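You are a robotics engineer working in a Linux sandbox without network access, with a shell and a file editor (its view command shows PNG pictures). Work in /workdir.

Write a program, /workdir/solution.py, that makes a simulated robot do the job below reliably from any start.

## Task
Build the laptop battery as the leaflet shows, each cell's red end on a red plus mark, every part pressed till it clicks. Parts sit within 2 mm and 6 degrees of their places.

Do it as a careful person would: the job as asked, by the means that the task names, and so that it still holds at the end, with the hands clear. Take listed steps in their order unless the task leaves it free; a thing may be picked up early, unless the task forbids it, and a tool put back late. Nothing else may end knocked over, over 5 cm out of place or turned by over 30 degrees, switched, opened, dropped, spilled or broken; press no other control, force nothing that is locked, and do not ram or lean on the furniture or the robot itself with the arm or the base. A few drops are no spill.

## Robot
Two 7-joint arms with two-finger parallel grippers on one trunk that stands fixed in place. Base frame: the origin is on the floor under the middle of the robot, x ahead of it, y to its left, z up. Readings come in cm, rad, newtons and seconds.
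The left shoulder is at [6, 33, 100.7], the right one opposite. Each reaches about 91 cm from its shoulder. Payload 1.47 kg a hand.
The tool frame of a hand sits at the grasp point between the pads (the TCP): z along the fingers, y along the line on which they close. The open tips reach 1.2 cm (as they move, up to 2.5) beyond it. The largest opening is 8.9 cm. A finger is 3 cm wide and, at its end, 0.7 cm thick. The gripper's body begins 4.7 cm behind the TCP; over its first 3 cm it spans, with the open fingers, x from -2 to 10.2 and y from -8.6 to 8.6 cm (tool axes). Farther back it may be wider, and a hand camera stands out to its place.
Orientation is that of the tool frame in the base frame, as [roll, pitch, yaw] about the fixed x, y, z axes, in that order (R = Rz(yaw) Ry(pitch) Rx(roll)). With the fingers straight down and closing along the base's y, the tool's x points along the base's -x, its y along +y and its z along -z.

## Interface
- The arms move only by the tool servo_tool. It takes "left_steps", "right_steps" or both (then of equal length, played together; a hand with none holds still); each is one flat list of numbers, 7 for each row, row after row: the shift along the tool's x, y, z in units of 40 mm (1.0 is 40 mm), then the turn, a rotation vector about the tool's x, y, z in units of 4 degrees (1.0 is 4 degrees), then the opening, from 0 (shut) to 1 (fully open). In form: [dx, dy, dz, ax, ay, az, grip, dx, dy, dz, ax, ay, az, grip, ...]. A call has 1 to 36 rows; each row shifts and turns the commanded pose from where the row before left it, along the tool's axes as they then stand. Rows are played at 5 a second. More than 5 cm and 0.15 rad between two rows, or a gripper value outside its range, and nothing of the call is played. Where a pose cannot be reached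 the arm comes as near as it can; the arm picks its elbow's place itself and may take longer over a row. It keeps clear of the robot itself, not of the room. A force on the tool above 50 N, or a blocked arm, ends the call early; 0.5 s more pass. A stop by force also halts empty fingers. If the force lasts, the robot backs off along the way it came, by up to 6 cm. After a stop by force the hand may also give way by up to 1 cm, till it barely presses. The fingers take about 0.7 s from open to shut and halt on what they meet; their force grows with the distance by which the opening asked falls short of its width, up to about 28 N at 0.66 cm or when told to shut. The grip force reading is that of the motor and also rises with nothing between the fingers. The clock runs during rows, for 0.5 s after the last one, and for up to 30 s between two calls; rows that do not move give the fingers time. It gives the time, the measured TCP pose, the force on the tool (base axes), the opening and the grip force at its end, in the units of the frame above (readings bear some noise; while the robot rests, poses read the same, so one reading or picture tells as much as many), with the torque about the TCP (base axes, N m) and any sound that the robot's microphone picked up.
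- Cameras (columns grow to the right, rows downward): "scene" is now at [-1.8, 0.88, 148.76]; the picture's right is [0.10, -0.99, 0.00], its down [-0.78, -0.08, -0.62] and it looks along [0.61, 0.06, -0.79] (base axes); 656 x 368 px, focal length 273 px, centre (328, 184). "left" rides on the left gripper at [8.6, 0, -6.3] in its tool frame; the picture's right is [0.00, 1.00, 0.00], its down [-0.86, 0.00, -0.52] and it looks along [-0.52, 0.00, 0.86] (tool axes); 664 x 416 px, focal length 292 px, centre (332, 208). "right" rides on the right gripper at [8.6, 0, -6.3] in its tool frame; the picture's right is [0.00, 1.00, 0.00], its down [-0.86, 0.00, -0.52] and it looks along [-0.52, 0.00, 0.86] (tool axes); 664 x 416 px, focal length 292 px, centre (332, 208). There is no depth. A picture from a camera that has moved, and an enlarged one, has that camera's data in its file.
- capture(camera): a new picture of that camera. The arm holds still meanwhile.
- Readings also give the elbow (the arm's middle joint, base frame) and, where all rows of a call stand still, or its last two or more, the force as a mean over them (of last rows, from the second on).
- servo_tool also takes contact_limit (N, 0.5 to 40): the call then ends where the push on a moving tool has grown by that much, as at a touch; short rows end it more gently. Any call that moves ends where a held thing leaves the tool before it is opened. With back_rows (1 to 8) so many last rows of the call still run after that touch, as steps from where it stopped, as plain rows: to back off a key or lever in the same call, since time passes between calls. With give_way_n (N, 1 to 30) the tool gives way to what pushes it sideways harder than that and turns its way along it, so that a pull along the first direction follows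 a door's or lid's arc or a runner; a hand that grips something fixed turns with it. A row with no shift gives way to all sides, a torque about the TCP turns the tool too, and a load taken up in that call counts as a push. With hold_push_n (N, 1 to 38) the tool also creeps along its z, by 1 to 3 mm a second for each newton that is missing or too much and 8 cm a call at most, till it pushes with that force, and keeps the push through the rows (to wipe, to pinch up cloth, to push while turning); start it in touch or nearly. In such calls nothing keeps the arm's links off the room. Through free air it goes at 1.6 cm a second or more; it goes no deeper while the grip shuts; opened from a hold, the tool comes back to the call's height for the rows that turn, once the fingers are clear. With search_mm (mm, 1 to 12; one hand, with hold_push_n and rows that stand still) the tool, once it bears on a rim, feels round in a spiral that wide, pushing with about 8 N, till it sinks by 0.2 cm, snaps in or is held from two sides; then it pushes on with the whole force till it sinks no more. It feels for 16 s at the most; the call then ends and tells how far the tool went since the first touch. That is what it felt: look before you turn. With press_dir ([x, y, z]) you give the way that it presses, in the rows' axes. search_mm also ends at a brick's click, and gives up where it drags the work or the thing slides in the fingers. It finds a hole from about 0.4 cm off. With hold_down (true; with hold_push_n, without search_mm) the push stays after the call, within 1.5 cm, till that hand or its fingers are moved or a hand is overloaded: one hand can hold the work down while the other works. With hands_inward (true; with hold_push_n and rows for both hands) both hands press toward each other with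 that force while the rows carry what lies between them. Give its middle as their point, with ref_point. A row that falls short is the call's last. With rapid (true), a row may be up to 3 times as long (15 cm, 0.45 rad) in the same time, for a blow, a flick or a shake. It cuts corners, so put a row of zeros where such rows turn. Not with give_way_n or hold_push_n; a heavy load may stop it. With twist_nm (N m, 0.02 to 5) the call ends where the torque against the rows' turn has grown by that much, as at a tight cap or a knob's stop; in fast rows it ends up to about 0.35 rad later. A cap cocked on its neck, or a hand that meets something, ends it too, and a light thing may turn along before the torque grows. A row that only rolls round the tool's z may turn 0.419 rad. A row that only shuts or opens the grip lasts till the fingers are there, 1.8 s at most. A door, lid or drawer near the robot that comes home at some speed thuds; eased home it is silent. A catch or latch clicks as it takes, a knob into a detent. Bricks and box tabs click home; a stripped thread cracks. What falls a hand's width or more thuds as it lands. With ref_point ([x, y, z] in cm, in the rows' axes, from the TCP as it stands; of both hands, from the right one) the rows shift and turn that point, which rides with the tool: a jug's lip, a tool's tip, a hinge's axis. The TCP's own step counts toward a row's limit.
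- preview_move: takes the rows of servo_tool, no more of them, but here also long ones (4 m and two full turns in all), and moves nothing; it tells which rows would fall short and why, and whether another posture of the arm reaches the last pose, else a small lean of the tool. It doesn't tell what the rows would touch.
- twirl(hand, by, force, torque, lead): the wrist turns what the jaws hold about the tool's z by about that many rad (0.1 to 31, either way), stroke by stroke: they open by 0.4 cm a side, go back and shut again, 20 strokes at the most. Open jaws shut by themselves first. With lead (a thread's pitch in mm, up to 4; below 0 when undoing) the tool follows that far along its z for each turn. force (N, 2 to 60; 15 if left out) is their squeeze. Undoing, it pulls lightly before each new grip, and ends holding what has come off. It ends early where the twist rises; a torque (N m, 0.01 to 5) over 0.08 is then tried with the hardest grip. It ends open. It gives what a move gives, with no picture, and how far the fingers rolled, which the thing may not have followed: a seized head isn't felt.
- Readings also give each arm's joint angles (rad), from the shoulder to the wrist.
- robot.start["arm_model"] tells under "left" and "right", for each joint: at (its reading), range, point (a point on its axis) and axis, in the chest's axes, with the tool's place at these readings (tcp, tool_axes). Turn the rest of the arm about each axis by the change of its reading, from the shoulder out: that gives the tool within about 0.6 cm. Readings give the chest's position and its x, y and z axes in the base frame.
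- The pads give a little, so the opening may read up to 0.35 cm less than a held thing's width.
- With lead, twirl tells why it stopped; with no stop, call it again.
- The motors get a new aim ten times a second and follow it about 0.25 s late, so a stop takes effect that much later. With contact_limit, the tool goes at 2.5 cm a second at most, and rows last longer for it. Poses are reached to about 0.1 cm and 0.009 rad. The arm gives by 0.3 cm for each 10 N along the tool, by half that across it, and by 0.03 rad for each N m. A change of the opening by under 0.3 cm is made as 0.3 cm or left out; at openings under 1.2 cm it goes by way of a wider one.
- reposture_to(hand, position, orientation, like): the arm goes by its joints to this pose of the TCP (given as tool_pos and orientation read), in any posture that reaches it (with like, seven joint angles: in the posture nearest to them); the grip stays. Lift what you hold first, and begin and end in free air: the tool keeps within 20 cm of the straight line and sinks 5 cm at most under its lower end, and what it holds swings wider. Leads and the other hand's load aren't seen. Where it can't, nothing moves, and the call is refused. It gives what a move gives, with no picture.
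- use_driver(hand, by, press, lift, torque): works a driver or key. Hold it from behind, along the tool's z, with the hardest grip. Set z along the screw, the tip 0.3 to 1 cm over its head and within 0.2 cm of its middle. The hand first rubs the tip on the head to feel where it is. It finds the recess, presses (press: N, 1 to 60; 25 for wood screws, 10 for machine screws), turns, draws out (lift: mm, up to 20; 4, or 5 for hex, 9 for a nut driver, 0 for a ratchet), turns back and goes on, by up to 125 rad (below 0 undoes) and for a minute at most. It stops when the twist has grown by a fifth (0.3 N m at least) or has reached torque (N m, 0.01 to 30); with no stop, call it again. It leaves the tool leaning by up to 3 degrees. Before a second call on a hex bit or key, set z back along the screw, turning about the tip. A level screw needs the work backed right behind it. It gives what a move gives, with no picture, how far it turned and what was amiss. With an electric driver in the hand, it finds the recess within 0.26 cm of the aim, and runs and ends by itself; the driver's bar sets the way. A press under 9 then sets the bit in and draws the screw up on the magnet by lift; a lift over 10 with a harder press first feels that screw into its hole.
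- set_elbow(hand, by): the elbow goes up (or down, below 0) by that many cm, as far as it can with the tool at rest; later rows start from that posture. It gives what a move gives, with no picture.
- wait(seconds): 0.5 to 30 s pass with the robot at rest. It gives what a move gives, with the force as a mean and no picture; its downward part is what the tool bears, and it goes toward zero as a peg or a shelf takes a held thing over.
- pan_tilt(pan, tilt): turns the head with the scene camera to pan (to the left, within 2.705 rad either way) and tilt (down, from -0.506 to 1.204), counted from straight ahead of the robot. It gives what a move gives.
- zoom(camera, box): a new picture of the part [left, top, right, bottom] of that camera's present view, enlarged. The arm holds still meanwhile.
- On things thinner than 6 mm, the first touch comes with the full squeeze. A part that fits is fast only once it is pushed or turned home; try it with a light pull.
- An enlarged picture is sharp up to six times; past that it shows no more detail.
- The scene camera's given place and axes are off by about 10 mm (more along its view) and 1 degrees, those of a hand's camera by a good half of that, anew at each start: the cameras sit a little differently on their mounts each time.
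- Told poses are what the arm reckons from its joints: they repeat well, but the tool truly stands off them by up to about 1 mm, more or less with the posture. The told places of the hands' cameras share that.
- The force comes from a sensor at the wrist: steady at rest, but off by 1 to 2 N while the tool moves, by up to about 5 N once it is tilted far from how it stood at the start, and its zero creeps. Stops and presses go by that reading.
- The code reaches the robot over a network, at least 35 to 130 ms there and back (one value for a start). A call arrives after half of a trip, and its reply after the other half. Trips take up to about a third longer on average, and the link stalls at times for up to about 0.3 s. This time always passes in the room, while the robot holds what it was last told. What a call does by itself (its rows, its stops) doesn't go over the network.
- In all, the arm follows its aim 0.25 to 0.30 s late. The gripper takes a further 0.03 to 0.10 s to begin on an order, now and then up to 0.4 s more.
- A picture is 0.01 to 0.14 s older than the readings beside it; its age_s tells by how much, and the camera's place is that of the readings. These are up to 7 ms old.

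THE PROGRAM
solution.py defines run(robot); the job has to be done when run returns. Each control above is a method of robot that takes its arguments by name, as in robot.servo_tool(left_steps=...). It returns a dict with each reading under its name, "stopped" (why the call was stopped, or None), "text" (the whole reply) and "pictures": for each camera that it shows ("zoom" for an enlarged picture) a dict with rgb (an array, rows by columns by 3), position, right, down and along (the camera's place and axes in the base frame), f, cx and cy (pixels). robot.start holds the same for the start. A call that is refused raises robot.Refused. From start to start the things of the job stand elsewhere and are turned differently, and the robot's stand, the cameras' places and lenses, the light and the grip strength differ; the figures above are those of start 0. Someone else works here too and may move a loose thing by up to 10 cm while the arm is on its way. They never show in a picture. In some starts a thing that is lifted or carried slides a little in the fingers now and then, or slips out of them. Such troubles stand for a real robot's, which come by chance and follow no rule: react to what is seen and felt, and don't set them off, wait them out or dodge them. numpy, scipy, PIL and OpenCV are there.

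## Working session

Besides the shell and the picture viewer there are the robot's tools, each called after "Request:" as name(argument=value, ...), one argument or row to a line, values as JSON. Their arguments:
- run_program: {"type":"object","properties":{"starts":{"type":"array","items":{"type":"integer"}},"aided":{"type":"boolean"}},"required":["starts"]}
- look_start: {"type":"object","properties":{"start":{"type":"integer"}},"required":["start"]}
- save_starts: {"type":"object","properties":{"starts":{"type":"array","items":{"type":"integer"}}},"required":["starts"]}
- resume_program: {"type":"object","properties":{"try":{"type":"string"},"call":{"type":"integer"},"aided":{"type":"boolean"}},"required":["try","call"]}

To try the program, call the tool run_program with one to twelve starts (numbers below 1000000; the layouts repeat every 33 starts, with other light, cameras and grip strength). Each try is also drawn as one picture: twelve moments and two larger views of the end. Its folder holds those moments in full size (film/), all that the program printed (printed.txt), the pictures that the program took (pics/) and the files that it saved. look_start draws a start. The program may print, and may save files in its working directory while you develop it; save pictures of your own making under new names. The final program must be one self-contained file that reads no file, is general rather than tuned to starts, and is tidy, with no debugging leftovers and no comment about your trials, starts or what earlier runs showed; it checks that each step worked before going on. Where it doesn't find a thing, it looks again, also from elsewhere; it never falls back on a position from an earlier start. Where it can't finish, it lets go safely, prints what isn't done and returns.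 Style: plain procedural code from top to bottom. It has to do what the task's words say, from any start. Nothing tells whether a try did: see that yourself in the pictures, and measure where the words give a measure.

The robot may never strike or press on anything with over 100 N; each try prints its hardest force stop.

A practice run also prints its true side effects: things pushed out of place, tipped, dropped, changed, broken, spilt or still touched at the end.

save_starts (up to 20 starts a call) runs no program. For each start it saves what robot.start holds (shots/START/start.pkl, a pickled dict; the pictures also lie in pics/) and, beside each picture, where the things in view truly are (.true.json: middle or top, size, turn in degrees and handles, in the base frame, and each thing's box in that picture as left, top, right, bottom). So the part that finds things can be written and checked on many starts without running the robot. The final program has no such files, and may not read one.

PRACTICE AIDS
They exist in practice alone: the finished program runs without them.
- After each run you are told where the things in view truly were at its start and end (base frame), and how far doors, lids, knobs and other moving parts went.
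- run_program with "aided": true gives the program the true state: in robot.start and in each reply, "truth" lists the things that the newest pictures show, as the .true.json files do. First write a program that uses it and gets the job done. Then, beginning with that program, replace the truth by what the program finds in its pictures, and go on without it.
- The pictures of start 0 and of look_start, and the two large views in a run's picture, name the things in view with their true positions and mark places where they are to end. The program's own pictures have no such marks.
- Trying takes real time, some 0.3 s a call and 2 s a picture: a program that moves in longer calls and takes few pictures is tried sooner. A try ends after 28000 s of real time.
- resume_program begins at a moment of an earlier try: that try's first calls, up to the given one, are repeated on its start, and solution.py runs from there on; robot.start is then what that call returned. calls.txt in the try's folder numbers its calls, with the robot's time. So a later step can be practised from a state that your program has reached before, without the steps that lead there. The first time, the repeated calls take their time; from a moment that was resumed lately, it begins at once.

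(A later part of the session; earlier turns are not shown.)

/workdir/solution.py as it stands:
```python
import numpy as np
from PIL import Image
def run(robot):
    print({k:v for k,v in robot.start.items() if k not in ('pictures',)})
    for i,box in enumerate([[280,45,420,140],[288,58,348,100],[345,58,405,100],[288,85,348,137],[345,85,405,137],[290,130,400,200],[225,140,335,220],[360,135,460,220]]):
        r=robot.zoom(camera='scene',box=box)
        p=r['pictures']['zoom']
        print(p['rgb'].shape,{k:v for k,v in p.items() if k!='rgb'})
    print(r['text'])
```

```bash
cd /workdir; python3 - <<'EOF'
import json,pickle,numpy as np,cv2
ims=[]
for s in range(20):
    st=pickle.load(open(f'shots/{s}/start.pkl','rb'))
    p=st['pictures']['scene']
    t=json.load(open(f'shots/{s}/pics/000_scene.true.json'))
    if s>10: print(s,'   ',[(x['name'].split()[-1],x.get('centre'),x.get('yaw')) for x in t['things']])
    if s in(1,11,5): print([x for x in t['things'] if 'cell' not in x['name']])
    ims.append(cv2.resize(p['rgb'],(656,368)))
for k in range(2):
    cv2.imwrite(f'pics/ov{k}.png',np.vstack([np.hstack(ims[k*9+r*3:k*9+r*3+3]) for r in range(3)])[:,:,::-1])
EOF
```

```text
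[{'name': 'control board', 'centre': [52.0, 4.0, 75.9], 'size': [12.9, 1.6, 0.8], 'yaw': -90.0, 'tilt': 0, 'foot_top_z': [75.5, 76.3], 'box': [292, 194, 331, 200]}, {'name': 'yellow contact block', 'centre': [55.8, -27.7, 75.6], 'size': [2.8, 1.6, 1.6], 'yaw': -109.0, 'tilt': 0, 'foot_top_z': [74.8, 76.4], 'box': [399, 182, 408, 190]}, {'name': 'battery lid', 'centre': [71.7, 2.0, 75.9], 'size': [22.6, 6.8, 2.2], 'yaw': -90.0, 'tilt': 0, 'foot_top_z': [74.8, 77.0], 'box': [287, 148, 348, 164]}, {'name': 'grey battery foot', 'centre': [70.4, 22.5, 75.3], 'size': [2.4, 1.6, 1.1], 'yaw': 113.0, 'tilt': 0, 'foot_top_z': [74.8, 75.9], 'box': [259, 157, 267, 163]}, {'name': 'grey battery foot', 'centre': [65.6, -12.3, 75.3], 'size': [2.4, 1.6, 1.1], 'yaw': -54.0, 'tilt': 0, 'foot_top_z': [74.8, 75.9], 'box': [352, 164, 360, 170]}, {'name': 'battery work board', 'centre': [59.5, 2.0, 74.7], 'size': [70.0, 33.0, 1.5], 'yaw': -90.0, 'tilt': 0, 'foot_top_z': [74.0, 75.5], 'box': [207, 148, 427, 226]}, {'name': 'battery shell', 'centre': [61.5, 2.0, 75.6], 'size': [22.6, 6.8, 1.7], 'yaw': -90.0, 'tilt': 0, 'foot_top_z': [74.8, 76.5], 'box': [285, 167, 350, 185]}]
[{'name': 'control board', 'centre': [57.0, -1.0, 75.9], 'size': [12.9, 1.6, 0.8], 'yaw': -90.0, 'tilt': 0, 'foot_top_z': [75.5, 76.3], 'box': [291, 192, 327, 198]}, {'name': 'yellow contact block', 'centre': [46.3, -18.7, 74.8], 'size': [2.8, 1.6, 1.6], 'yaw': -96.0, 'tilt': 90, 'foot_top_z': [74.0, 75.6], 'box': [358, 213, 366, 220]}, {'name': 'battery lid', 'centre': [76.7, -3.0, 75.9], 'size': [22.6, 6.8, 2.2], 'yaw': -90.0, 'tilt': 0, 'foot_top_z': [74.8, 77.0], 'box': [284, 151, 339, 167]}, {'name': 'grey battery foot', 'centre': [58.0, 28.9, 75.3], 'size': [2.4, 1.6, 1.1], 'yaw': -164.0, 'tilt': 0, 'foot_top_z': [74.8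, 75.9], 'box': [223, 196, 229, 203]}, {'name': 'grey battery foot', 'centre': [70.6, -32.7, 75.3], 'size': [2.4, 1.6, 1.1], 'yaw': -131.0, 'tilt': 0, 'foot_top_z': [74.8, 75.9]}, {'name': 'battery work board', 'centre': [64.5, -3.0, 74.7], 'size': [70.0, 33.0, 1.5], 'yaw': -90.0, 'tilt': 0, 'foot_top_z': [74.0, 75.5], 'box': [213, 154, 413, 225]}, {'name': 'battery shell', 'centre': [66.5, -3.0, 75.6], 'size': [22.6, 6.8, 1.7], 'yaw': -90.0, 'tilt': 0, 'foot_top_z': [74.8, 76.5], 'box': [283, 167, 343, 185]}]
11     [('board', [47.0, -6.0, 75.9], -90.0), ('block', [58.5, -36.0, 75.6], 11.0), ('cell', [43.6, 13.6, 75.7], 5.0), ('cell', [64.0, -34.1, 75.7], -87.0), ('cell', [70.7, 10.2, 75.7], 117.0), ('cell', [44.1, -31.9, 75.7], -9.0), ('cell', [57.0, 25.3, 75.7], 13.0), ('cell', [58.4, -26.4, 75.7], -105.0), ('lid', [66.7, -8.0, 75.9], -90.0), ('foot', [45.1, 20.2, 75.3], 53.0), ('foot', [53.2, -35.6, 75.3], -70.0), ('board', [54.5, -8.0, 74.7], -90.0), ('shell', [56.5, -8.0, 75.6], -90.0), ('cloth', [77.5, 46.1, 75.4], None)]
[{'name': 'control board', 'centre': [47.0, -6.0, 75.9], 'size': [12.9, 1.6, 0.8], 'yaw': -90.0, 'tilt': 0, 'foot_top_z': [75.5, 76.3], 'box': [295, 189, 329, 198]}, {'name': 'yellow contact block', 'centre': [58.5, -36.0, 75.6], 'size': [2.8, 1.6, 1.6], 'yaw': 11.0, 'tilt': 0, 'foot_top_z': [74.8, 76.4], 'box': [374, 157, 381, 165]}, {'name': 'battery lid', 'centre': [66.7, -8.0, 75.9], 'size': [22.6, 6.8, 2.2], 'yaw': -90.0, 'tilt': 0, 'foot_top_z': [74.8, 77.0], 'box': [283, 148, 337, 166]}, {'name': 'grey battery foot', 'centre': [45.1, 20.2, 75.3], 'size': [2.4, 1.6, 1.1], 'yaw': 53.0, 'tilt': 0, 'foot_top_z': [74.8, 75.9], 'box': [237, 205, 245, 212]}, {'name': 'grey battery foot', 'centre': [53.2, -35.6, 75.3], 'size': [2.4, 1.6, 1.1], 'yaw':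 -70.0, 'tilt': 0, 'foot_top_z': [74.8, 75.9]}, {'name': 'battery work board', 'centre': [54.5, -8.0, 74.7], 'size': [70.0, 33.0, 1.5], 'yaw': -90.0, 'tilt': 0, 'foot_top_z': [74.0, 75.5], 'box': [221, 141, 410, 230]}, {'name': 'battery shell', 'centre': [56.5, -8.0, 75.6], 'size': [22.6, 6.8, 1.7], 'yaw': -90.0, 'tilt': 0, 'foot_top_z': [74.8, 76.5], 'box': [285, 163, 342, 185]}, {'name': 'purple cloth', 'centre': [77.5, 46.1, 75.4], 'corners': [[65.7, 51.2, 75.2], [68.0, 40.2, 74.1], [87.3, 42.2, 74.1], [86.4, 57.1, 74.1]], 'top_z': 79.5, 'own_corners': [[65.7, 51.2, 75.2], [68.0, 40.2, 74.1], [82.6, 36.2, 74.1], [86.4, 57.1, 74.1]], 'lies_open': 0.34, 'box': [162, 137, 210, 177]}]
12     [('board', [42.0, 4.0, 75.9], -90.0), ('block', [38.6, -12.1, 75.6], -4.0), ('cell', [35.9, 22.3, 75.7], 17.0), ('cell', [36.5, -20.9, 75.7], -95.0), ('cell', [43.5, 31.0, 75.7], -109.0), ('cell', [62.2, -23.3, 75.7], 112.0), ('cell', [41.1, 14.3, 75.7], 155.0), ('cell', [61.1, -14.5, 75.7], -110.0), ('lid', [61.7, 2.0, 75.9], -90.0), ('foot', [42.4, 24.6, 75.3], 175.0), ('foot', [47.3, -27.8, 75.3], -113.0), ('shell', [51.5, 2.0, 75.6], -90.0), ('board', [49.5, 2.0, 74.7], -90.0), ('cloth', [72.5, 56.1, 75.4], None)]
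13     [('board', [57.0, 9.0, 75.9], -90.0), ('block', [47.6, -6.8, 75.5], 151.0), ('cell', [49.3, 18.6, 75.7], 113.0), ('cell', [60.5, -21.6, 75.7], -77.0), ('cell', [68.6, 29.0, 75.7], -63.0), ('cell', [79.4, -15.2, 75.7], 29.0), ('cell', [57.6, 31.1, 75.7], -84.0), ('cell', [75.1, -22.5, 75.7], 124.0), ('lid', [76.7, 7.0, 75.9], -90.0), ('foot', [71.5, 21.4, 75.3], 151.0), ('foot', [50.4, -12.0, 75.3], 79.0), ('board', [64.5, 7.0, 74.7], -90.0), ('shell', [66.5, 7.0, 75.6], -90.0)]
14     [('board', [42.0, 9.0, 75.9], -90.0), ('block', [35.2, -13.9, 75.6], 106.0), ('cell', [65.0, 32.3, 75.7], -147.0), ('cell', [53.4, -22.1, 75.7], 41.0), ('cell', [35.0, 16.5, 75.7], 9.0), ('cell', [64.1, -16.0, 75.7], -151.0), ('cell', [45.9, 39.8, 75.7], -105.0), ('cell', [38.6, -18.1, 75.7], 13.0), ('lid', [61.7, 7.0, 75.9], -90.0), ('foot', [38.1, 26.5, 75.3], -166.0), ('foot', [35.6, -6.4, 75.3], 150.0), ('shell', [51.5, 7.0, 75.6], -90.0), ('board', [49.5, 7.0, 74.7], -90.0), ('leaflet', [83.0, 10.5, 87.3], -84.0)]
15     [('board', [42.0, -6.0, 75.9], -90.0), ('block', [65.3, -32.0, 75.6], 26.0), ('cell', [35.9, 8.5, 75.7], -99.0), ('cell', [35.5, -9.8, 75.7], -66.0), ('cell', [46.6, 21.2, 75.7], 109.0), ('cell', [37.4, -23.4, 75.7], 139.0), ('cell', [58.4, 14.0, 75.7], 85.0), ('cell', [43.3, -37.2, 75.7], -116.0), ('lid', [61.7, -8.0, 75.9], -90.0), ('foot', [56.7, 23.4, 75.3], 51.0), ('foot', [62.3, -22.4, 75.3], -95.0), ('shell', [51.5, -8.0, 75.6], -90.0), ('board', [49.5, -8.0, 74.7], -90.0), ('leaflet', [77.7, -1.8, 87.3], -90.0), ('cloth', [72.5, 46.1, 75.4], None)]
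16     [('board', [57.0, 4.0, 75.9], -90.0), ('block', [63.4, -26.0, 75.6], 136.0), ('cell', [74.4, 34.7, 75.7], 165.0), ('cell', [79.1, -20.5, 75.7], 36.0), ('cell', [54.0, 22.9, 75.7], -32.0), ('cell', [72.1, -26.8, 75.7], 26.0), ('cell', [64.1, 22.6, 75.7], 38.0), ('cell', [50.5, -0.4, 75.7], -53.0), ('lid', [76.7, 2.0, 75.9], -90.0), ('foot', [55.0, 14.5, 75.3], -7.0), ('foot', [77.8, -26.8, 75.3], 86.0), ('board', [64.5, 2.0, 74.7], -90.0), ('shell', [66.5, 2.0, 75.6], -90.0)]
17     [('board', [47.0, 9.0, 75.9], -90.0), ('block', [69.1, -12.4, 75.6], -89.0), ('cell', [62.7, 39.7, 75.7], -28.0), ('cell', [60.6, -21.4, 75.7], 79.0), ('cell', [68.3, 24.9, 75.7], 170.0), ('cell', [69.8, -18.4, 75.7], 126.0), ('cell', [39.4, 20.3, 75.7], -101.0), ('cell', [41.0, -16.9, 75.7], -117.0), ('lid', [66.7, 7.0, 75.9], -90.0), ('foot', [65.2, 32.7, 75.3], -44.0), ('foot', [37.4, -8.0, 75.1], -9.0), ('board', [54.5, 7.0, 74.7], -90.0), ('shell', [56.5, 7.0, 75.6], -90.0)]
18     [('board', [42.0, 4.0, 75.9], -90.0), ('block', [34.1, -7.1, 75.6], -33.0), ('cell', [39.2, 28.7, 75.7], 117.0), ('cell', [40.2, -25.7, 75.7], -17.0), ('cell', [59.6, 22.2, 75.7], -28.0), ('cell', [65.1, -17.9, 75.7], 110.0), ('cell', [50.5, 27.1, 75.7], 41.0), ('cell', [36.4, 1.0, 75.7], 179.0), ('lid', [61.7, 2.0, 75.9], -90.0), ('foot', [56.6, 33.3, 75.3], 30.0), ('foot', [44.5, -10.4, 75.3], 1.0), ('shell', [51.5, 2.0, 75.6], -90.0), ('board', [49.5, 2.0, 74.7], -90.0), ('cloth', [72.5, 56.0, 75.4], None), ('leaflet', [81.8, -4.7, 87.3], -90.0)]
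19     [('board', [52.0, 9.0, 75.9], -90.0), ('block', [43.2, -5.6, 75.6], 59.0), ('cell', [56.8, 39.6, 75.7], -115.0), ('cell', [66.9, -20.6, 75.7], 63.0), ('cell', [71.5, 29.4, 75.7], 166.0), ('cell', [73.1, -12.8, 75.7], 148.0), ('cell', [51.8, 25.7, 75.7], -57.0), ('cell', [60.1, -19.3, 75.7], 65.0), ('lid', [71.7, 7.0, 75.9], -90.0), ('foot', [58.6, 21.7, 75.3], -162.0), ('foot', [51.7, -16.6, 75.3], -19.0), ('board', [59.5, 7.0, 74.7], -90.0), ('shell', [61.5, 7.0, 75.6], -90.0)]
```

View /workdir/pics/ov0.png

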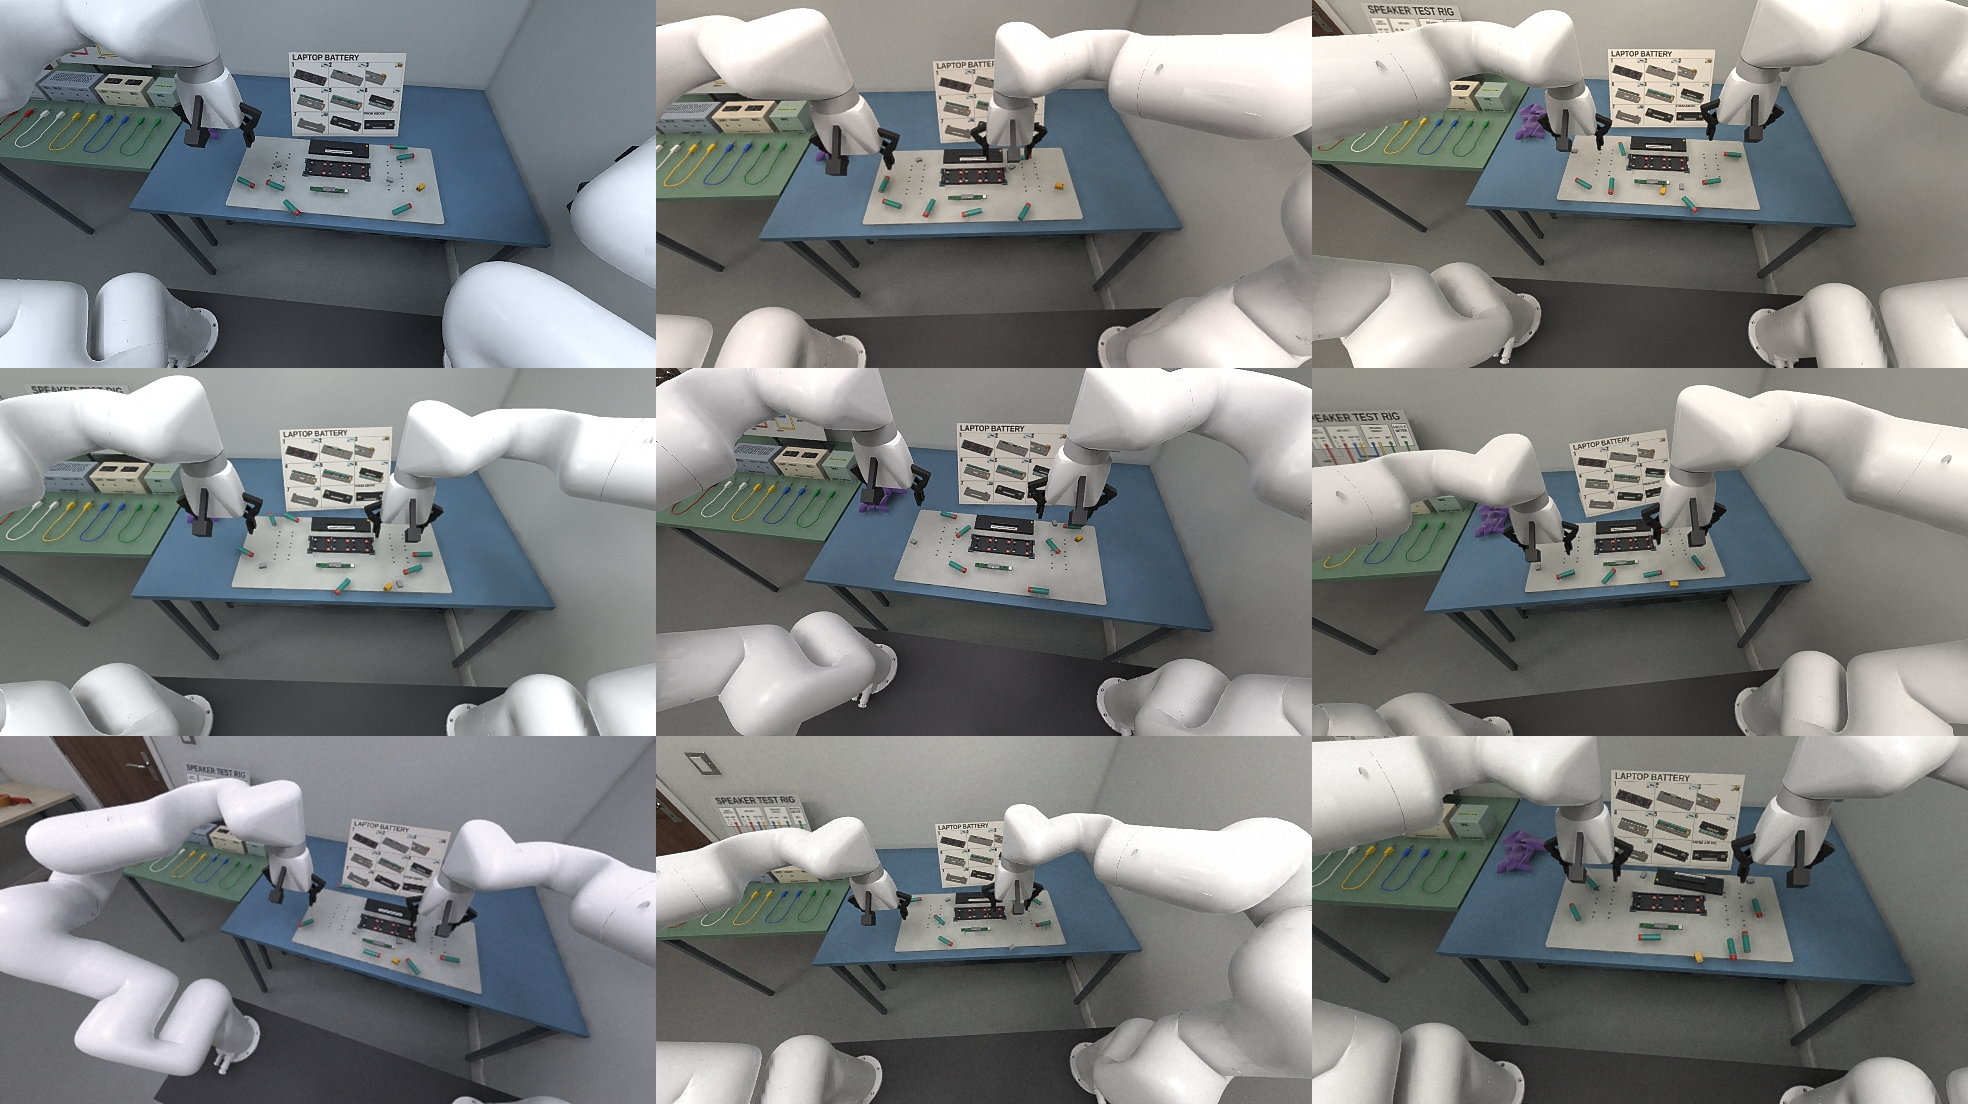

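View /workdir/pics/ov1.png

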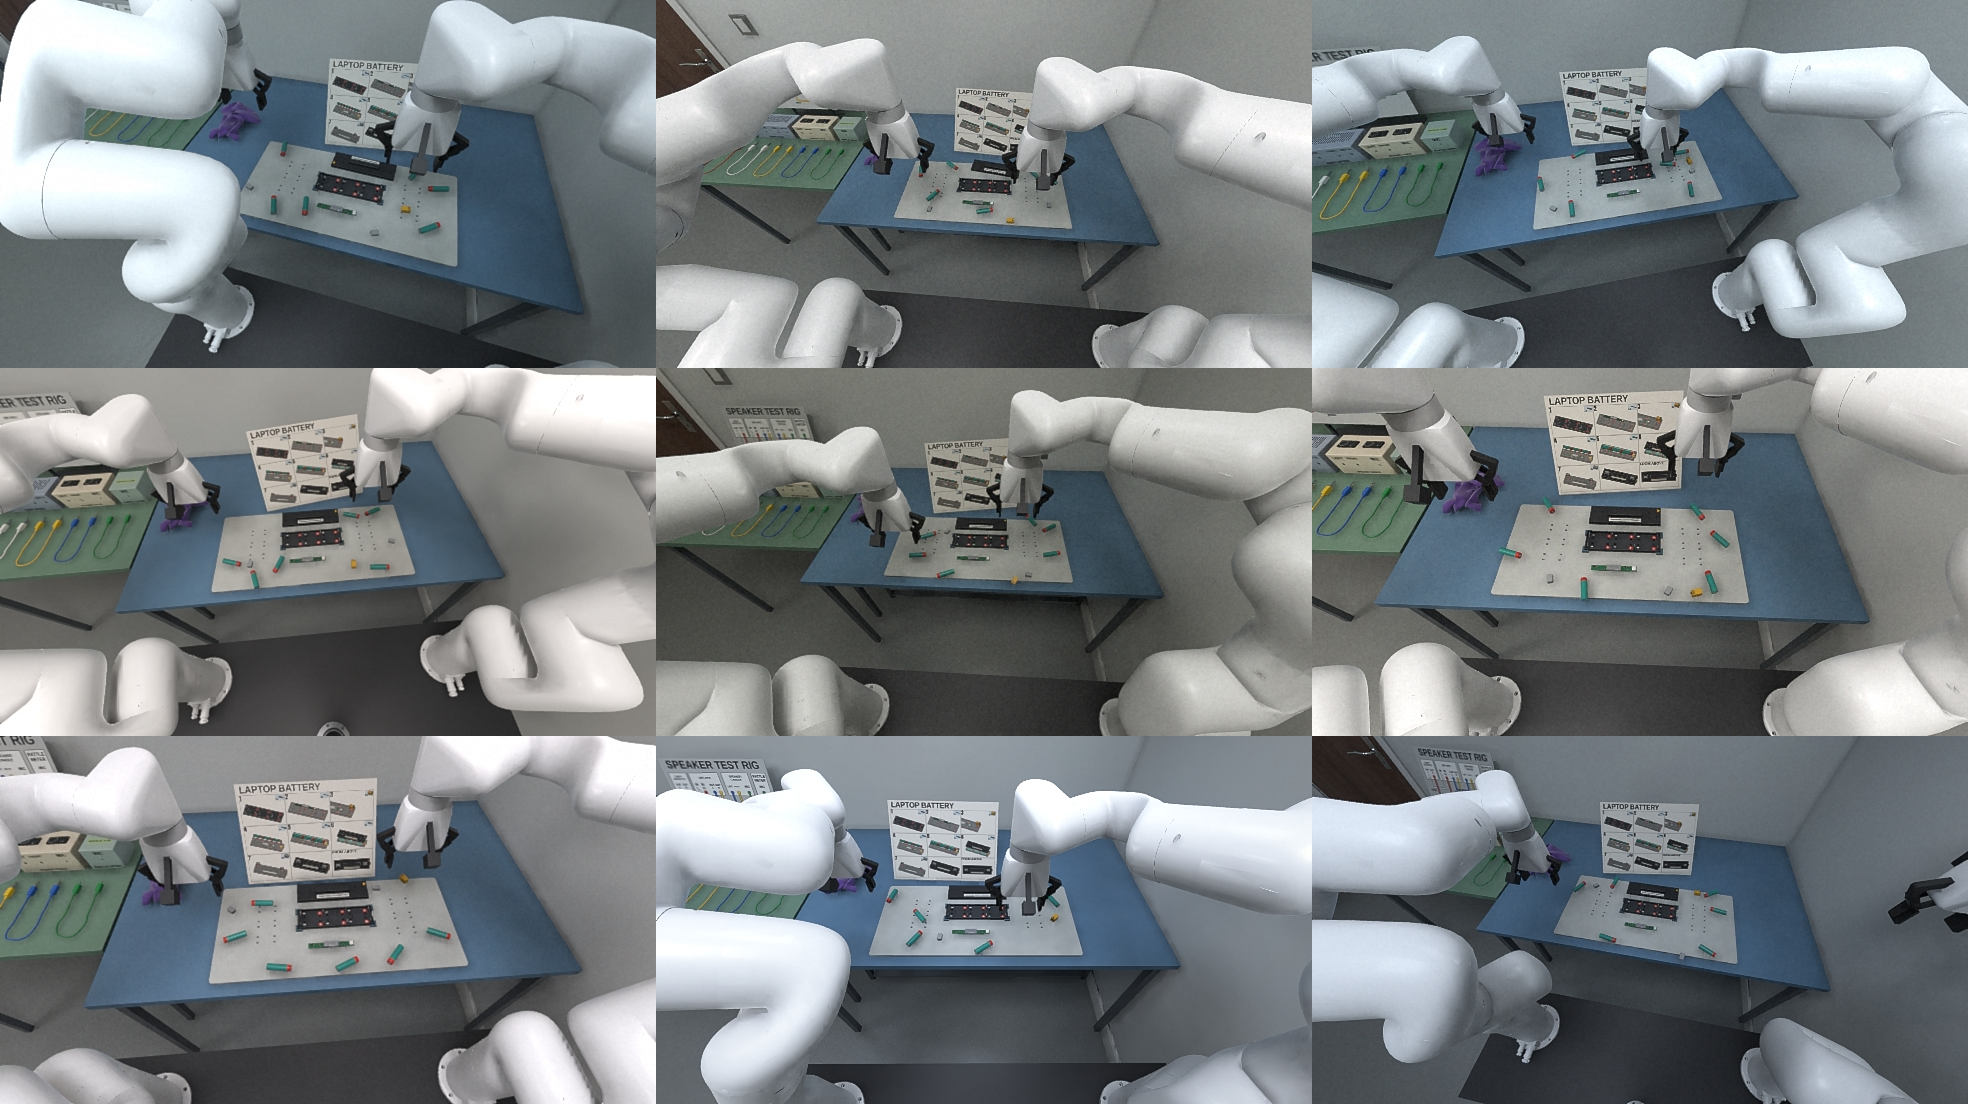

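```bash
mkdir -p /workdir/dev; cd /workdir; cat > dev/base0.py <<'EOF'
import numpy as np, pickle
from scipy.spatial.transform import Rotation as Rot
S={}
def note(r):
    for k,v in r.items():
        if k!='pictures': S[k]=v
    return r
def pose(h):
    return np.array(S[h+'_tool_pos'],float), Rot.from_euler('xyz',S[h+'_orientation']).as_matrix()
def down(yaw,lean=0.0,toward=0.0):
    R=Rot.from_euler('z',yaw,degrees=True).as_matrix()@np.diag([-1.,1,-1])
    t=np.radians(toward)
    return Rot.from_rotvec(np.radians(lean)*np.array([np.sin(t),-np.cos(t),0])).as_matrix()@R
def rows_to(p0,R0,p1,R1,grip,step=4.0,turn=0.14):
    rv=Rot.from_matrix(R0.T@R1).as_rotvec()
    n=int(max(1,np.ceil(np.linalg.norm(p1-p0)/step),np.ceil(np.linalg.norm(rv)/turn)))
    rows=[];R=R0;dR=Rot.from_rotvec(rv/n).as_matrix()
    for i in range(n):
        rows.append(list(R.T@(p1-p0)/n/4)+list(np.degrees(rv/n)/4)+[grip]);R=R@dR
    return rows
G={'left':1.0,'right':1.0}
def move(robot,h,p=None,R=None,grip=None,step=4.0,**kw):
    p0,R0=pose(h)
    if grip is not None: G[h]=grip
    rows=rows_to(p0,R0,p0 if p is None else np.array(p,float),R0 if R is None else R,G[h],step)
    for i in range(0,len(rows),36):
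        r=note(robot.servo_tool(**{h+'_steps':[float(x) for row in rows[i:i+36] for x in row]},**kw))
        if r['stopped']: print('stopped',r['stopped']);break
    return r
def show(h,tag=''):
    print(tag,'t',S['clock'],'p',S[h+'_tool_pos'],'o',S[h+'_orientation'],'F',S[h+'_contact_force'],'M',S[h+'_moment'],'open',S[h+'_opening'],S[h+'_finger_force'],'q',S[h+'_joint angles'])
def project(pic,P):
    d=np.atleast_2d(P)-pic['position']
    z=d@pic['along']
    return np.stack([pic['cx']+pic['f']*(d@pic['right'])/z,pic['cy']+pic['f']*(d@pic['down'])/z],1)
def zoom_at(robot,h,pic,P,k):
    u,v=project(pic,np.array(P,float))[0];H,W=pic['rgb'].shape[:2]
    w,hh=W/k/2,H/k/2
    u=np.clip(u,w,W-w);v=np.clip(v,hh,H-hh)
    return robot.zoom(camera=h,box=[float(u-w),float(v-hh),float(u+w),float(v+hh)])['pictures']['zoom']
EOF
cat dev/base0.py > solution.py; cat >> solution.py <<'EOF'
def run(robot):
    note(robot.start)
    h='left'
    # camera straight down over the tray
    R=down(0,31.2,180)
    def cam_at(c,R): return np.array(c)-R@np.array([8.6,0,-6.3])
    r=move(robot,h,[45,15,100],down(0)); print(r['text']); print(r['pictures'].keys(), r.keys())
    r=move(robot,h,cam_at([52,6,95],down(0)),down(0)); show(h)
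    pic=robot.capture(camera=h)['pictures'][h]
    zoom_at(robot,h,pic,[61.5,-5,75.6],4);zoom_at(robot,h,pic,[61.5,2,75.6],4);zoom_at(robot,h,pic,[61.5,9,75.6],4)
    zoom_at(robot,h,pic,[52,4,76],3)
    # leaflet
    R=down(0,35,0)
    r=move(robot,h,[66,6,97],R); show(h)
    pic=robot.capture(camera=h)['pictures'][h]
    for k in range(3):
        for j in range(3):
            zoom_at(robot,h,pic,[89+(1-k)*2,2+(1-j)*11,86+(1-k)*7.3],4)
EOF
```

```text
(no output)
```

Request:
run_program(
  starts=[0],
  aided=true,
)

```text
start 0: the program ran to its end; ended at 7 s after 18 calls; force stops 0; side effects: none; picture: runs/003_start0/film.png
truly, at the start (base frame, cm): control board middle [52.0, 4.0, 75.9], turned -90.0 degrees; yellow contact block middle [56.2, -26.8, 75.6], turned 136.0 degrees; battery cell middle [51.9, 22.2, 75.7], turned 70.0 degrees; battery cell middle [74.9, -20.5, 75.7], turned 92.0 degrees; battery cell middle [52.1, 32.3, 75.7], turned -114.0 degrees; battery cell middle [46.7, -19.8, 75.7], turned -59.0 degrees; battery cell middle [43.8, 15.2, 75.7], turned -130.0 degrees; battery cell middle [69.8, -22.6, 75.7], turned -72.0 degrees; battery lid middle [71.7, 2.0, 75.9], turned -90.0 degrees; grey battery foot middle [61.7, 23.3, 75.3], turned 30.0 degrees; grey battery foot middle [58.7, -16.6, 75.3], turned 72.0 degrees
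truly, at the end (base frame, cm): control board middle [52.0, 4.0, 75.9], turned -90.0 degrees; yellow contact block middle [56.2, -26.8, 75.6], turned 136.0 degrees; battery cell middle [51.9, 22.2, 75.7], turned 70.0 degrees; battery cell middle [74.9, -20.5, 75.7], turned 92.0 degrees; battery cell middle [52.1, 32.3, 75.7], turned -114.0 degrees; battery cell middle [46.7, -19.8, 75.7], turned -59.0 degrees; battery cell middle [43.8, 15.2, 75.7], turned -130.0 degrees; battery cell middle [69.8, -22.6, 75.7], turned -72.0 degrees; battery lid middle [71.7, 2.0, 75.9], turned -90.0 degrees; grey battery foot middle [61.7, 23.3, 75.3], turned 30.0 degrees; grey battery foot middle [58.7, -16.6, 75.3], turned 72.0 degrees; battery shell middle [61.5, 2.0, 75.6], turned -90.0 degrees; battery work board middle [59.5, 2.0, 74.7], turned -90.0 degrees; battery leaflet middle [89.4, 1.0, 87.3], turned -84.0 degrees
clock: 1.4
left_tool_pos: [45.0, 15.04, 100.02]
left_orientation: [3.138, -0.002, -3.141]
left_contact_force: [0.1, 0.1, 0.5]
left_moment: [-0.02, 0.0, 0.0]
left_opening: 8.88
left_finger_force: 0.0
left_joint angles: [1.162, -0.197, -0.679, 2.107, -0.134, 1.197, -2.597]
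left_elbow: [8.28, 35.9, 130.21]
right_tool_pos: [30.31, -49.49, 105.73]
right_orientation: [-3.14, 0.0, 3.141]
right_contact_force: [0.0, -0.1, 0.1]
right_moment: [0.03, 0.01, 0.0]
right_opening: 8.88
right_finger_force: 0.0
right_joint angles: [-1.265, -0.74, 0.463, 2.332, 0.305, 1.497, 2.206]
right_elbow: [3.29, -16.81, 125.48]
left joints allow a turn about the tool's z of: [1.222, -5.76]
chest position: [0.01, 0.02, 100.7]
chest axes: [[1.0, 0.0, 0.0], [0.0, 1.0, -0.0001], [0.0, 0.0001, 1.0]]
head pan, tilt: [0.105, 0.908]
dict_keys([]) dict_keys(['stopped', 'text', 'clock', 'left_tool_pos', 'left_orientation', 'left_contact_force', 'left_moment', 'left_opening', 'left_finger_force', 'left_joint angles', 'left_elbow', 'right_tool_pos', 'right_orientation', 'right_contact_force', 'right_moment', 'right_opening', 'right_finger_force', 'right_joint angles', 'right_elbow', "left joints allow a turn about the tool's z of", 'chest position', 'chest axes', 'head pan, tilt', 'truth', 'pictures'])
 t 3.2 p [60.62, 5.91, 88.73] o [3.141, 0.002, 3.14] F [0.3, 0.1, 0.5] M [-0.02, 0.03, 0.01] open 8.88 0.1 q [0.937, 0.632, -0.63, 1.518, 0.396, 1.121, -2.918]
 t 5.5 p [66.0, 6.07, 97.08] o [-3.131, 0.611, -3.131] F [0.0, 0.3, 0.1] M [-0.05, -0.01, -0.04] open 8.88 0.0 q [1.267, 0.463, -0.888, 1.866, 0.147, 0.424, -2.717]
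```

```bash
cd /workdir; ls runs/003_start0/pics; cat > dev/mont.py <<'EOF'
import sys,cv2,numpy as np,glob
def mont(files,cols,out,scale=1.0,rot=False,gamma=1.0):
    ims=[]
    for f in files:
        im=cv2.imread(f) if isinstance(f,str) else f
        if rot: im=im[::-1,::-1]
        if gamma!=1: im=(255*(im/255.)**gamma).astype(np.uint8)
        ims.append(cv2.resize(im,None,fx=scale,fy=scale,interpolation=cv2.INTER_AREA if scale<1 else cv2.INTER_CUBIC))
    H=max(i.shape[0] for i in ims);W=max(i.shape[1] for i in ims)
    rows=(len(ims)+cols-1)//cols
    o=np.zeros((rows*H,cols*W,3),np.uint8)
    for k,im in enumerate(ims): o[k//cols*H:k//cols*H+im.shape[0],k%cols*W:k%cols*W+im.shape[1]]=im
    cv2.imwrite(out,o)
if __name__=='__main__':
    run,cols,scale,rot,gamma=sys.argv[1],int(sys.argv[2]),float(sys.argv[3]),int(sys.argv[4]),float(sys.argv[5])
    d=glob.glob(f'/workdir/runs/{run}*')[0]
    files=[glob.glob(f'{d}/pics/{int(n):03d}_*.png')[0] for n in sys.argv[6:]]
    mont(files,cols,'/workdir/pics/m.png',scale,rot,gamma)
EOF
python3 dev/mont.py 003 2 1 1 0.7 1 2 3 4 5 6
```

```text
000_left.json
000_left.png
000_right.json
000_right.png
000_scene.json
000_scene.png
003_left.json
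003_left.png
004_zoom.json
004_zoom.png
005_zoom.json
005_zoom.png
006_zoom.json
006_zoom.png
007_zoom.json
007_zoom.png
010_left.json
010_left.png
011_zoom.json
011_zoom.png
012_zoom.json
012_zoom.png
013_zoom.json
013_zoom.png
014_zoom.json
014_zoom.png
015_zoom.json
015_zoom.png
016_zoom.json
016_zoom.png
017_zoom.json
017_zoom.png
018_zoom.json
018_zoom.png
019_zoom.json
019_zoom.pngTraceback (most recent call last):
  File "/workdir/dev/mont.py", line 17, in <module>
    files=[glob.glob(f'{d}/pics/{int(n):03d}_*.png')[0] for n in sys.argv[6:]]
           ~~~~~~~~~~~~~~~~~~~~~~~~~~~~~~~~~~~~~~~~~^^^
IndexError: list index out of range
```

View /workdir/pics/m.png

```text
The path /workdir/pics/m.png does not exist. Please provide a valid path.
```

```bash
cd /workdir; python3 dev/mont.py 003 2 1 1 0.7 3 4 5 6 7 10
```

```text
(no output)
```

View /workdir/pics/m.png

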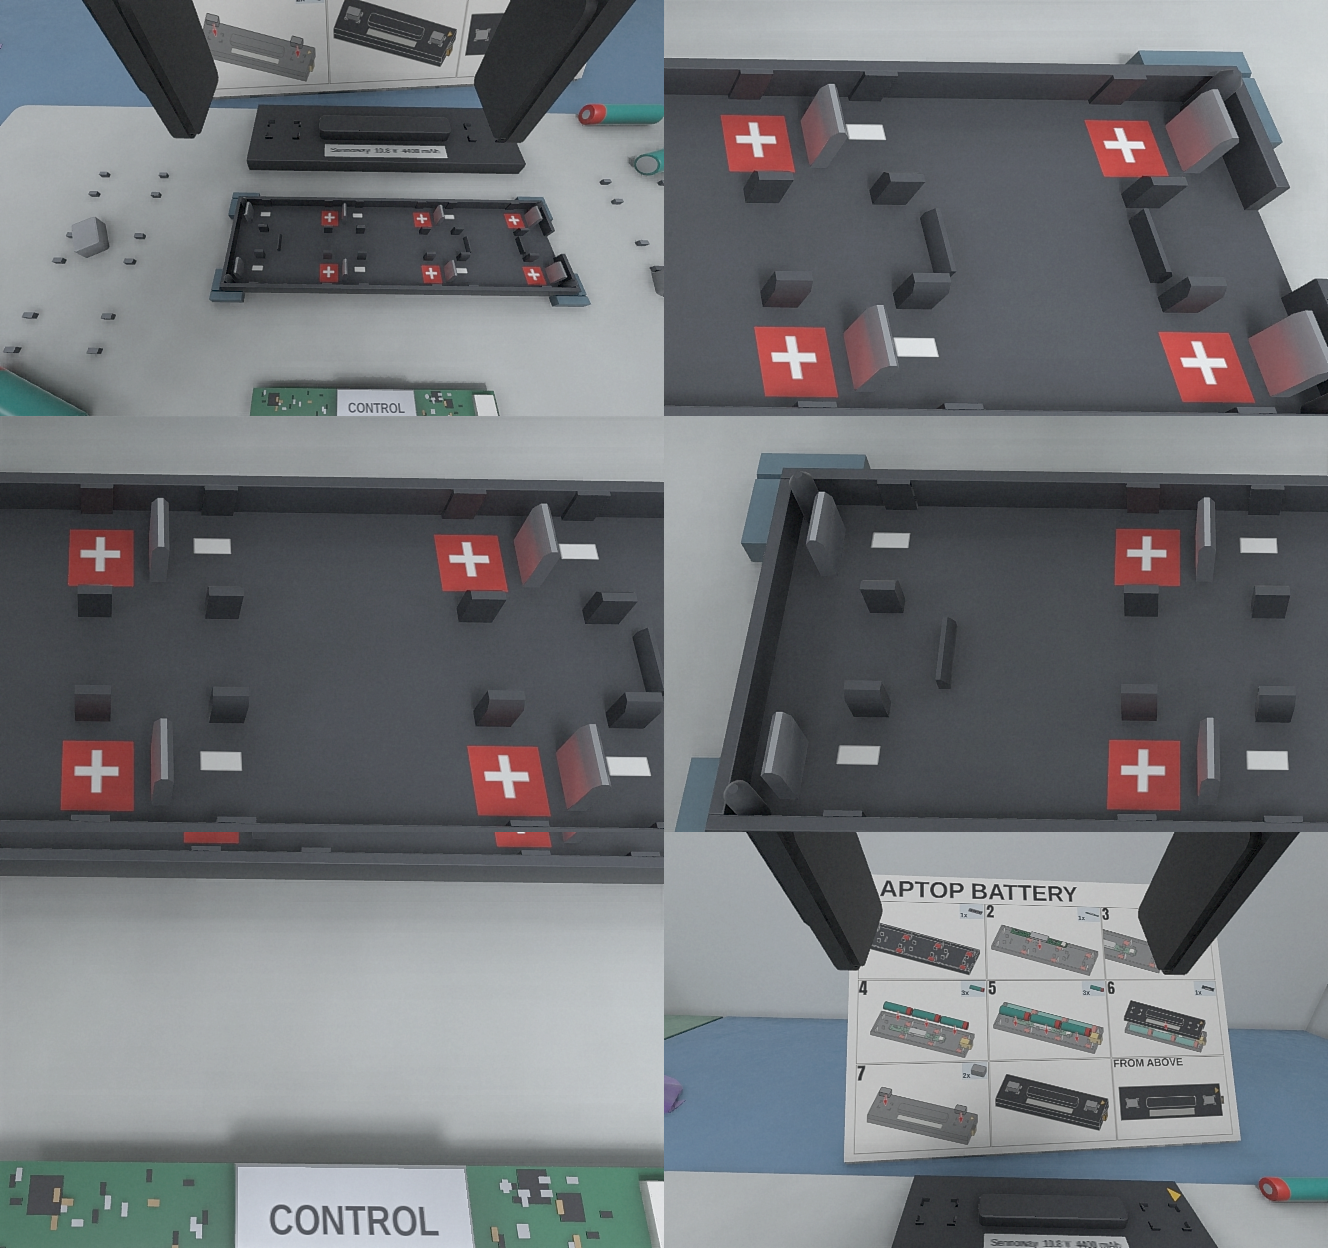

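```bash
cd /workdir; python3 dev/mont.py 003 3 1 1 0.8 11 12 13 14 15 16 17 18 19
```

```text
(no output)
```

View /workdir/pics/m.png

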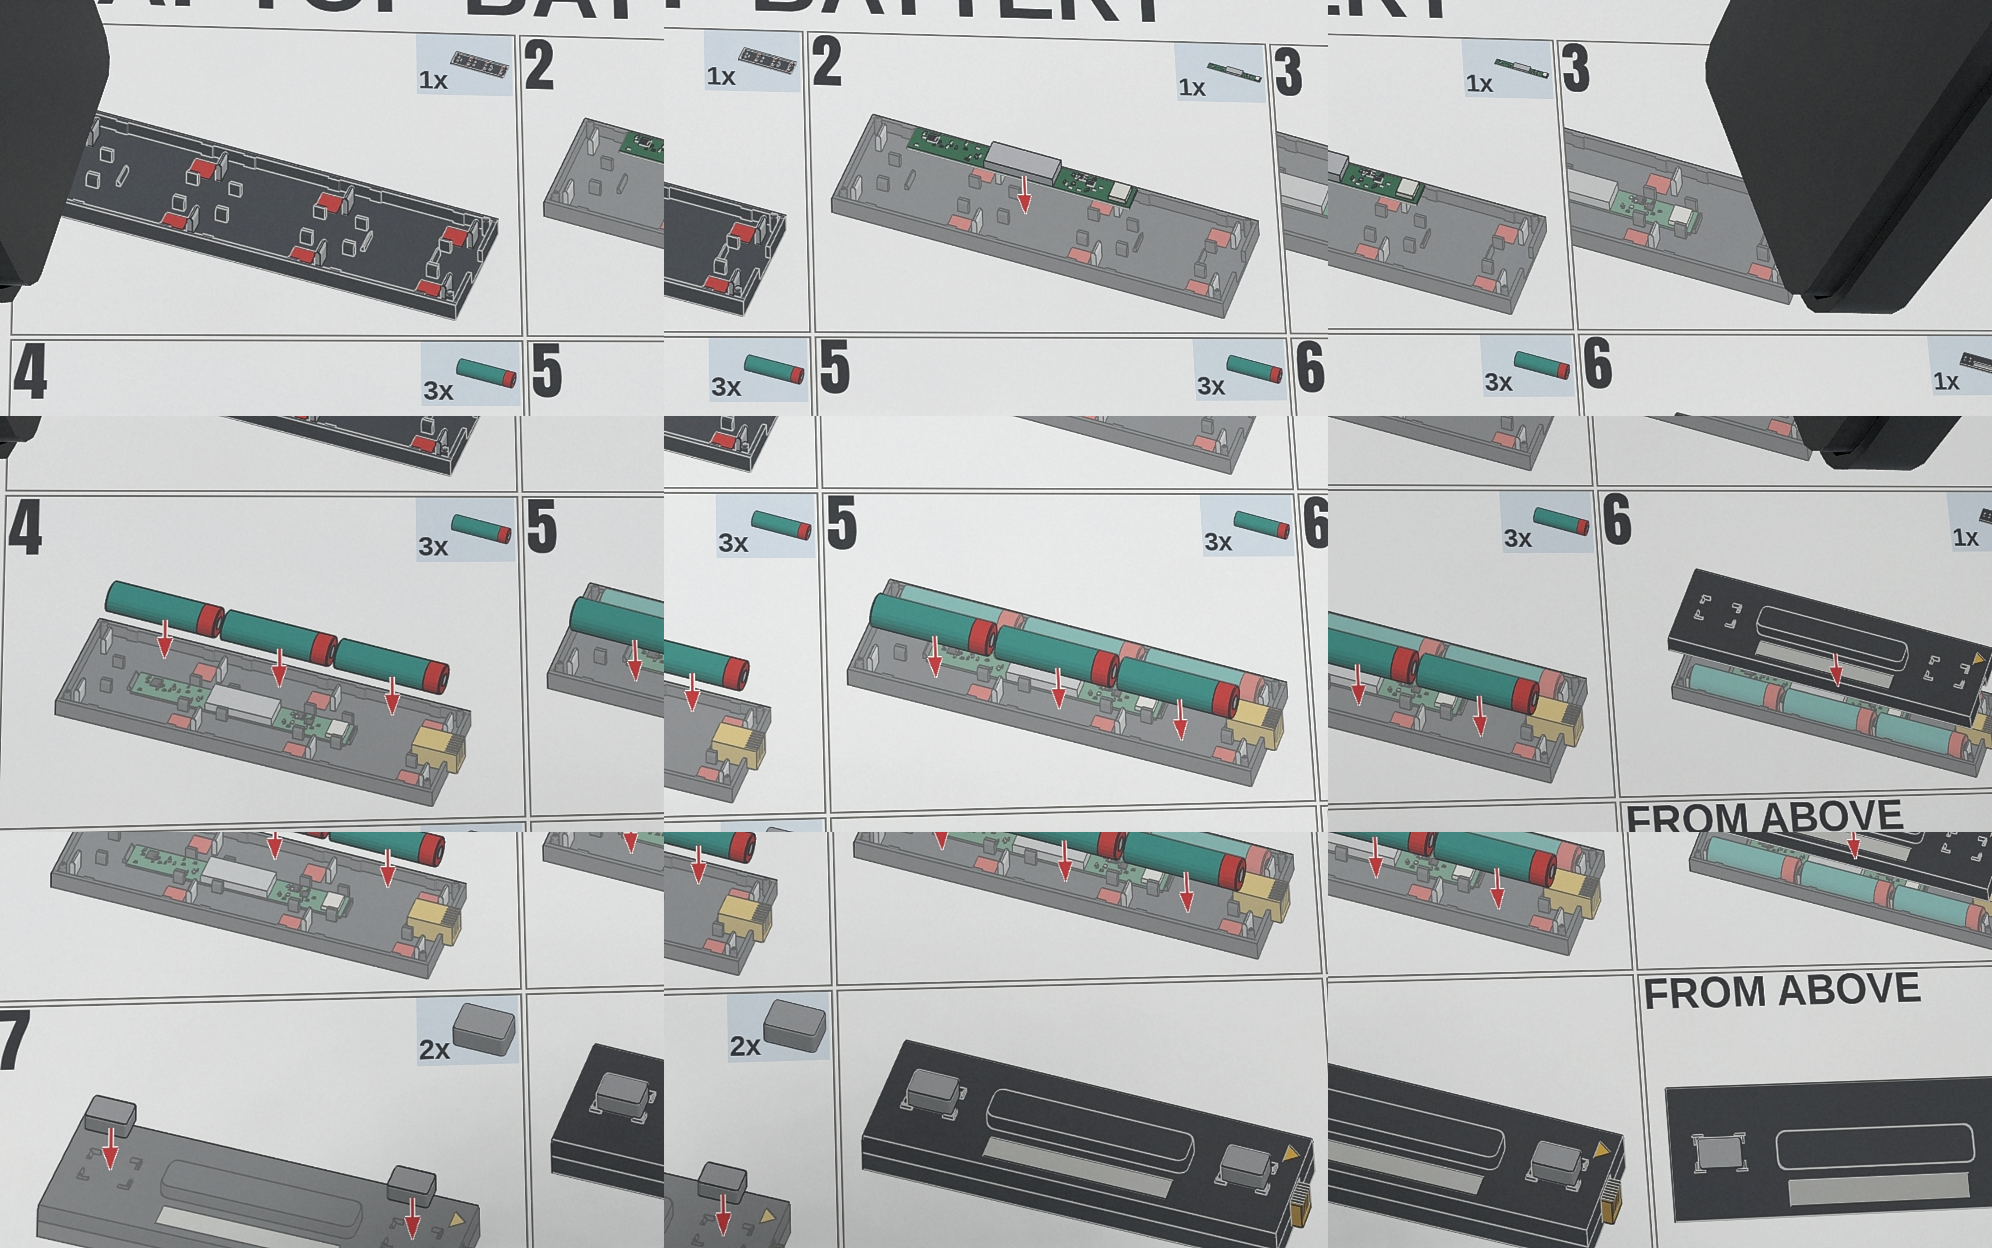

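```bash
cd /workdir; cat >> dev/base0.py <<'EOF'
MOUNT=np.array([8.6,0,-6.3]); ALONG=np.array([-0.518,0,0.8554])
def look_pose(P,R,d): return np.array(P,float)-R@(MOUNT+ALONG*d)
def box(k,W=664,H=416): return [W/2-W/k/2,H/2-H/k/2,W/2+W/k/2,H/2+H/k/2]
def snap(robot,h,k,log=None):
    r=robot.zoom(camera=h,box=box(k)) if k>1 else robot.capture(camera=h)
    p=r['pictures']['zoom' if k>1 else h]
    if log is not None: log.append(dict(p,hand=h,tool=pose(h),q=S[h+'_joint angles']))
    return p
EOF
cat dev/base0.py > solution.py; cat >> solution.py <<'EOF'
def run(robot):
    note(robot.start)
    log=[]
    T=[61.5,2,75]
    for h,sg in(('left',1),('right',-1)):
        if h=='right':
            move(robot,'left',[40,35,105],down(180)); move(robot,'right',[45,-20,105])
        for yaw,lean,tow,d,k in [(0,0,0,26,1.5),(0,25,180,26,1.5),(45,0,0,30,1.3),(90,0,0,30,1.3),(90,0,0,20,1),(135,0,0,30,1.3),(180,0,0,26,1.5),(180,31,0,26,1.5),(225,0,0,28,1.3),(270,0,0,28,1.3),(270,0,0,20,1),(180,31,0,30,1.5)]:
            R=down(sg*yaw,lean,tow)
            if yaw==0 and lean: R=down(0,12,180)
            p=look_pose(T,R,d)
            r=move(robot,h,p,R); show(h,str((yaw,lean,np.round(p,1))))
            snap(robot,h,k,log)
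    h='right'
    for P,d,k in (([56.2,-26.8,75.6],20,6),([58.7,-16.6,75.3],20,6)):
        for yaw,lean,tow in [(-180,31,0),(-180,0,0),(-90,0,0),(0,15,0)]:
            R=down(yaw,lean,tow); move(robot,h,look_pose(P,R,d),R); show(h); snap(robot,h,k,log)
    pickle.dump(log,open('log.pkl','wb'))
EOF
```

```text
(no output)
```

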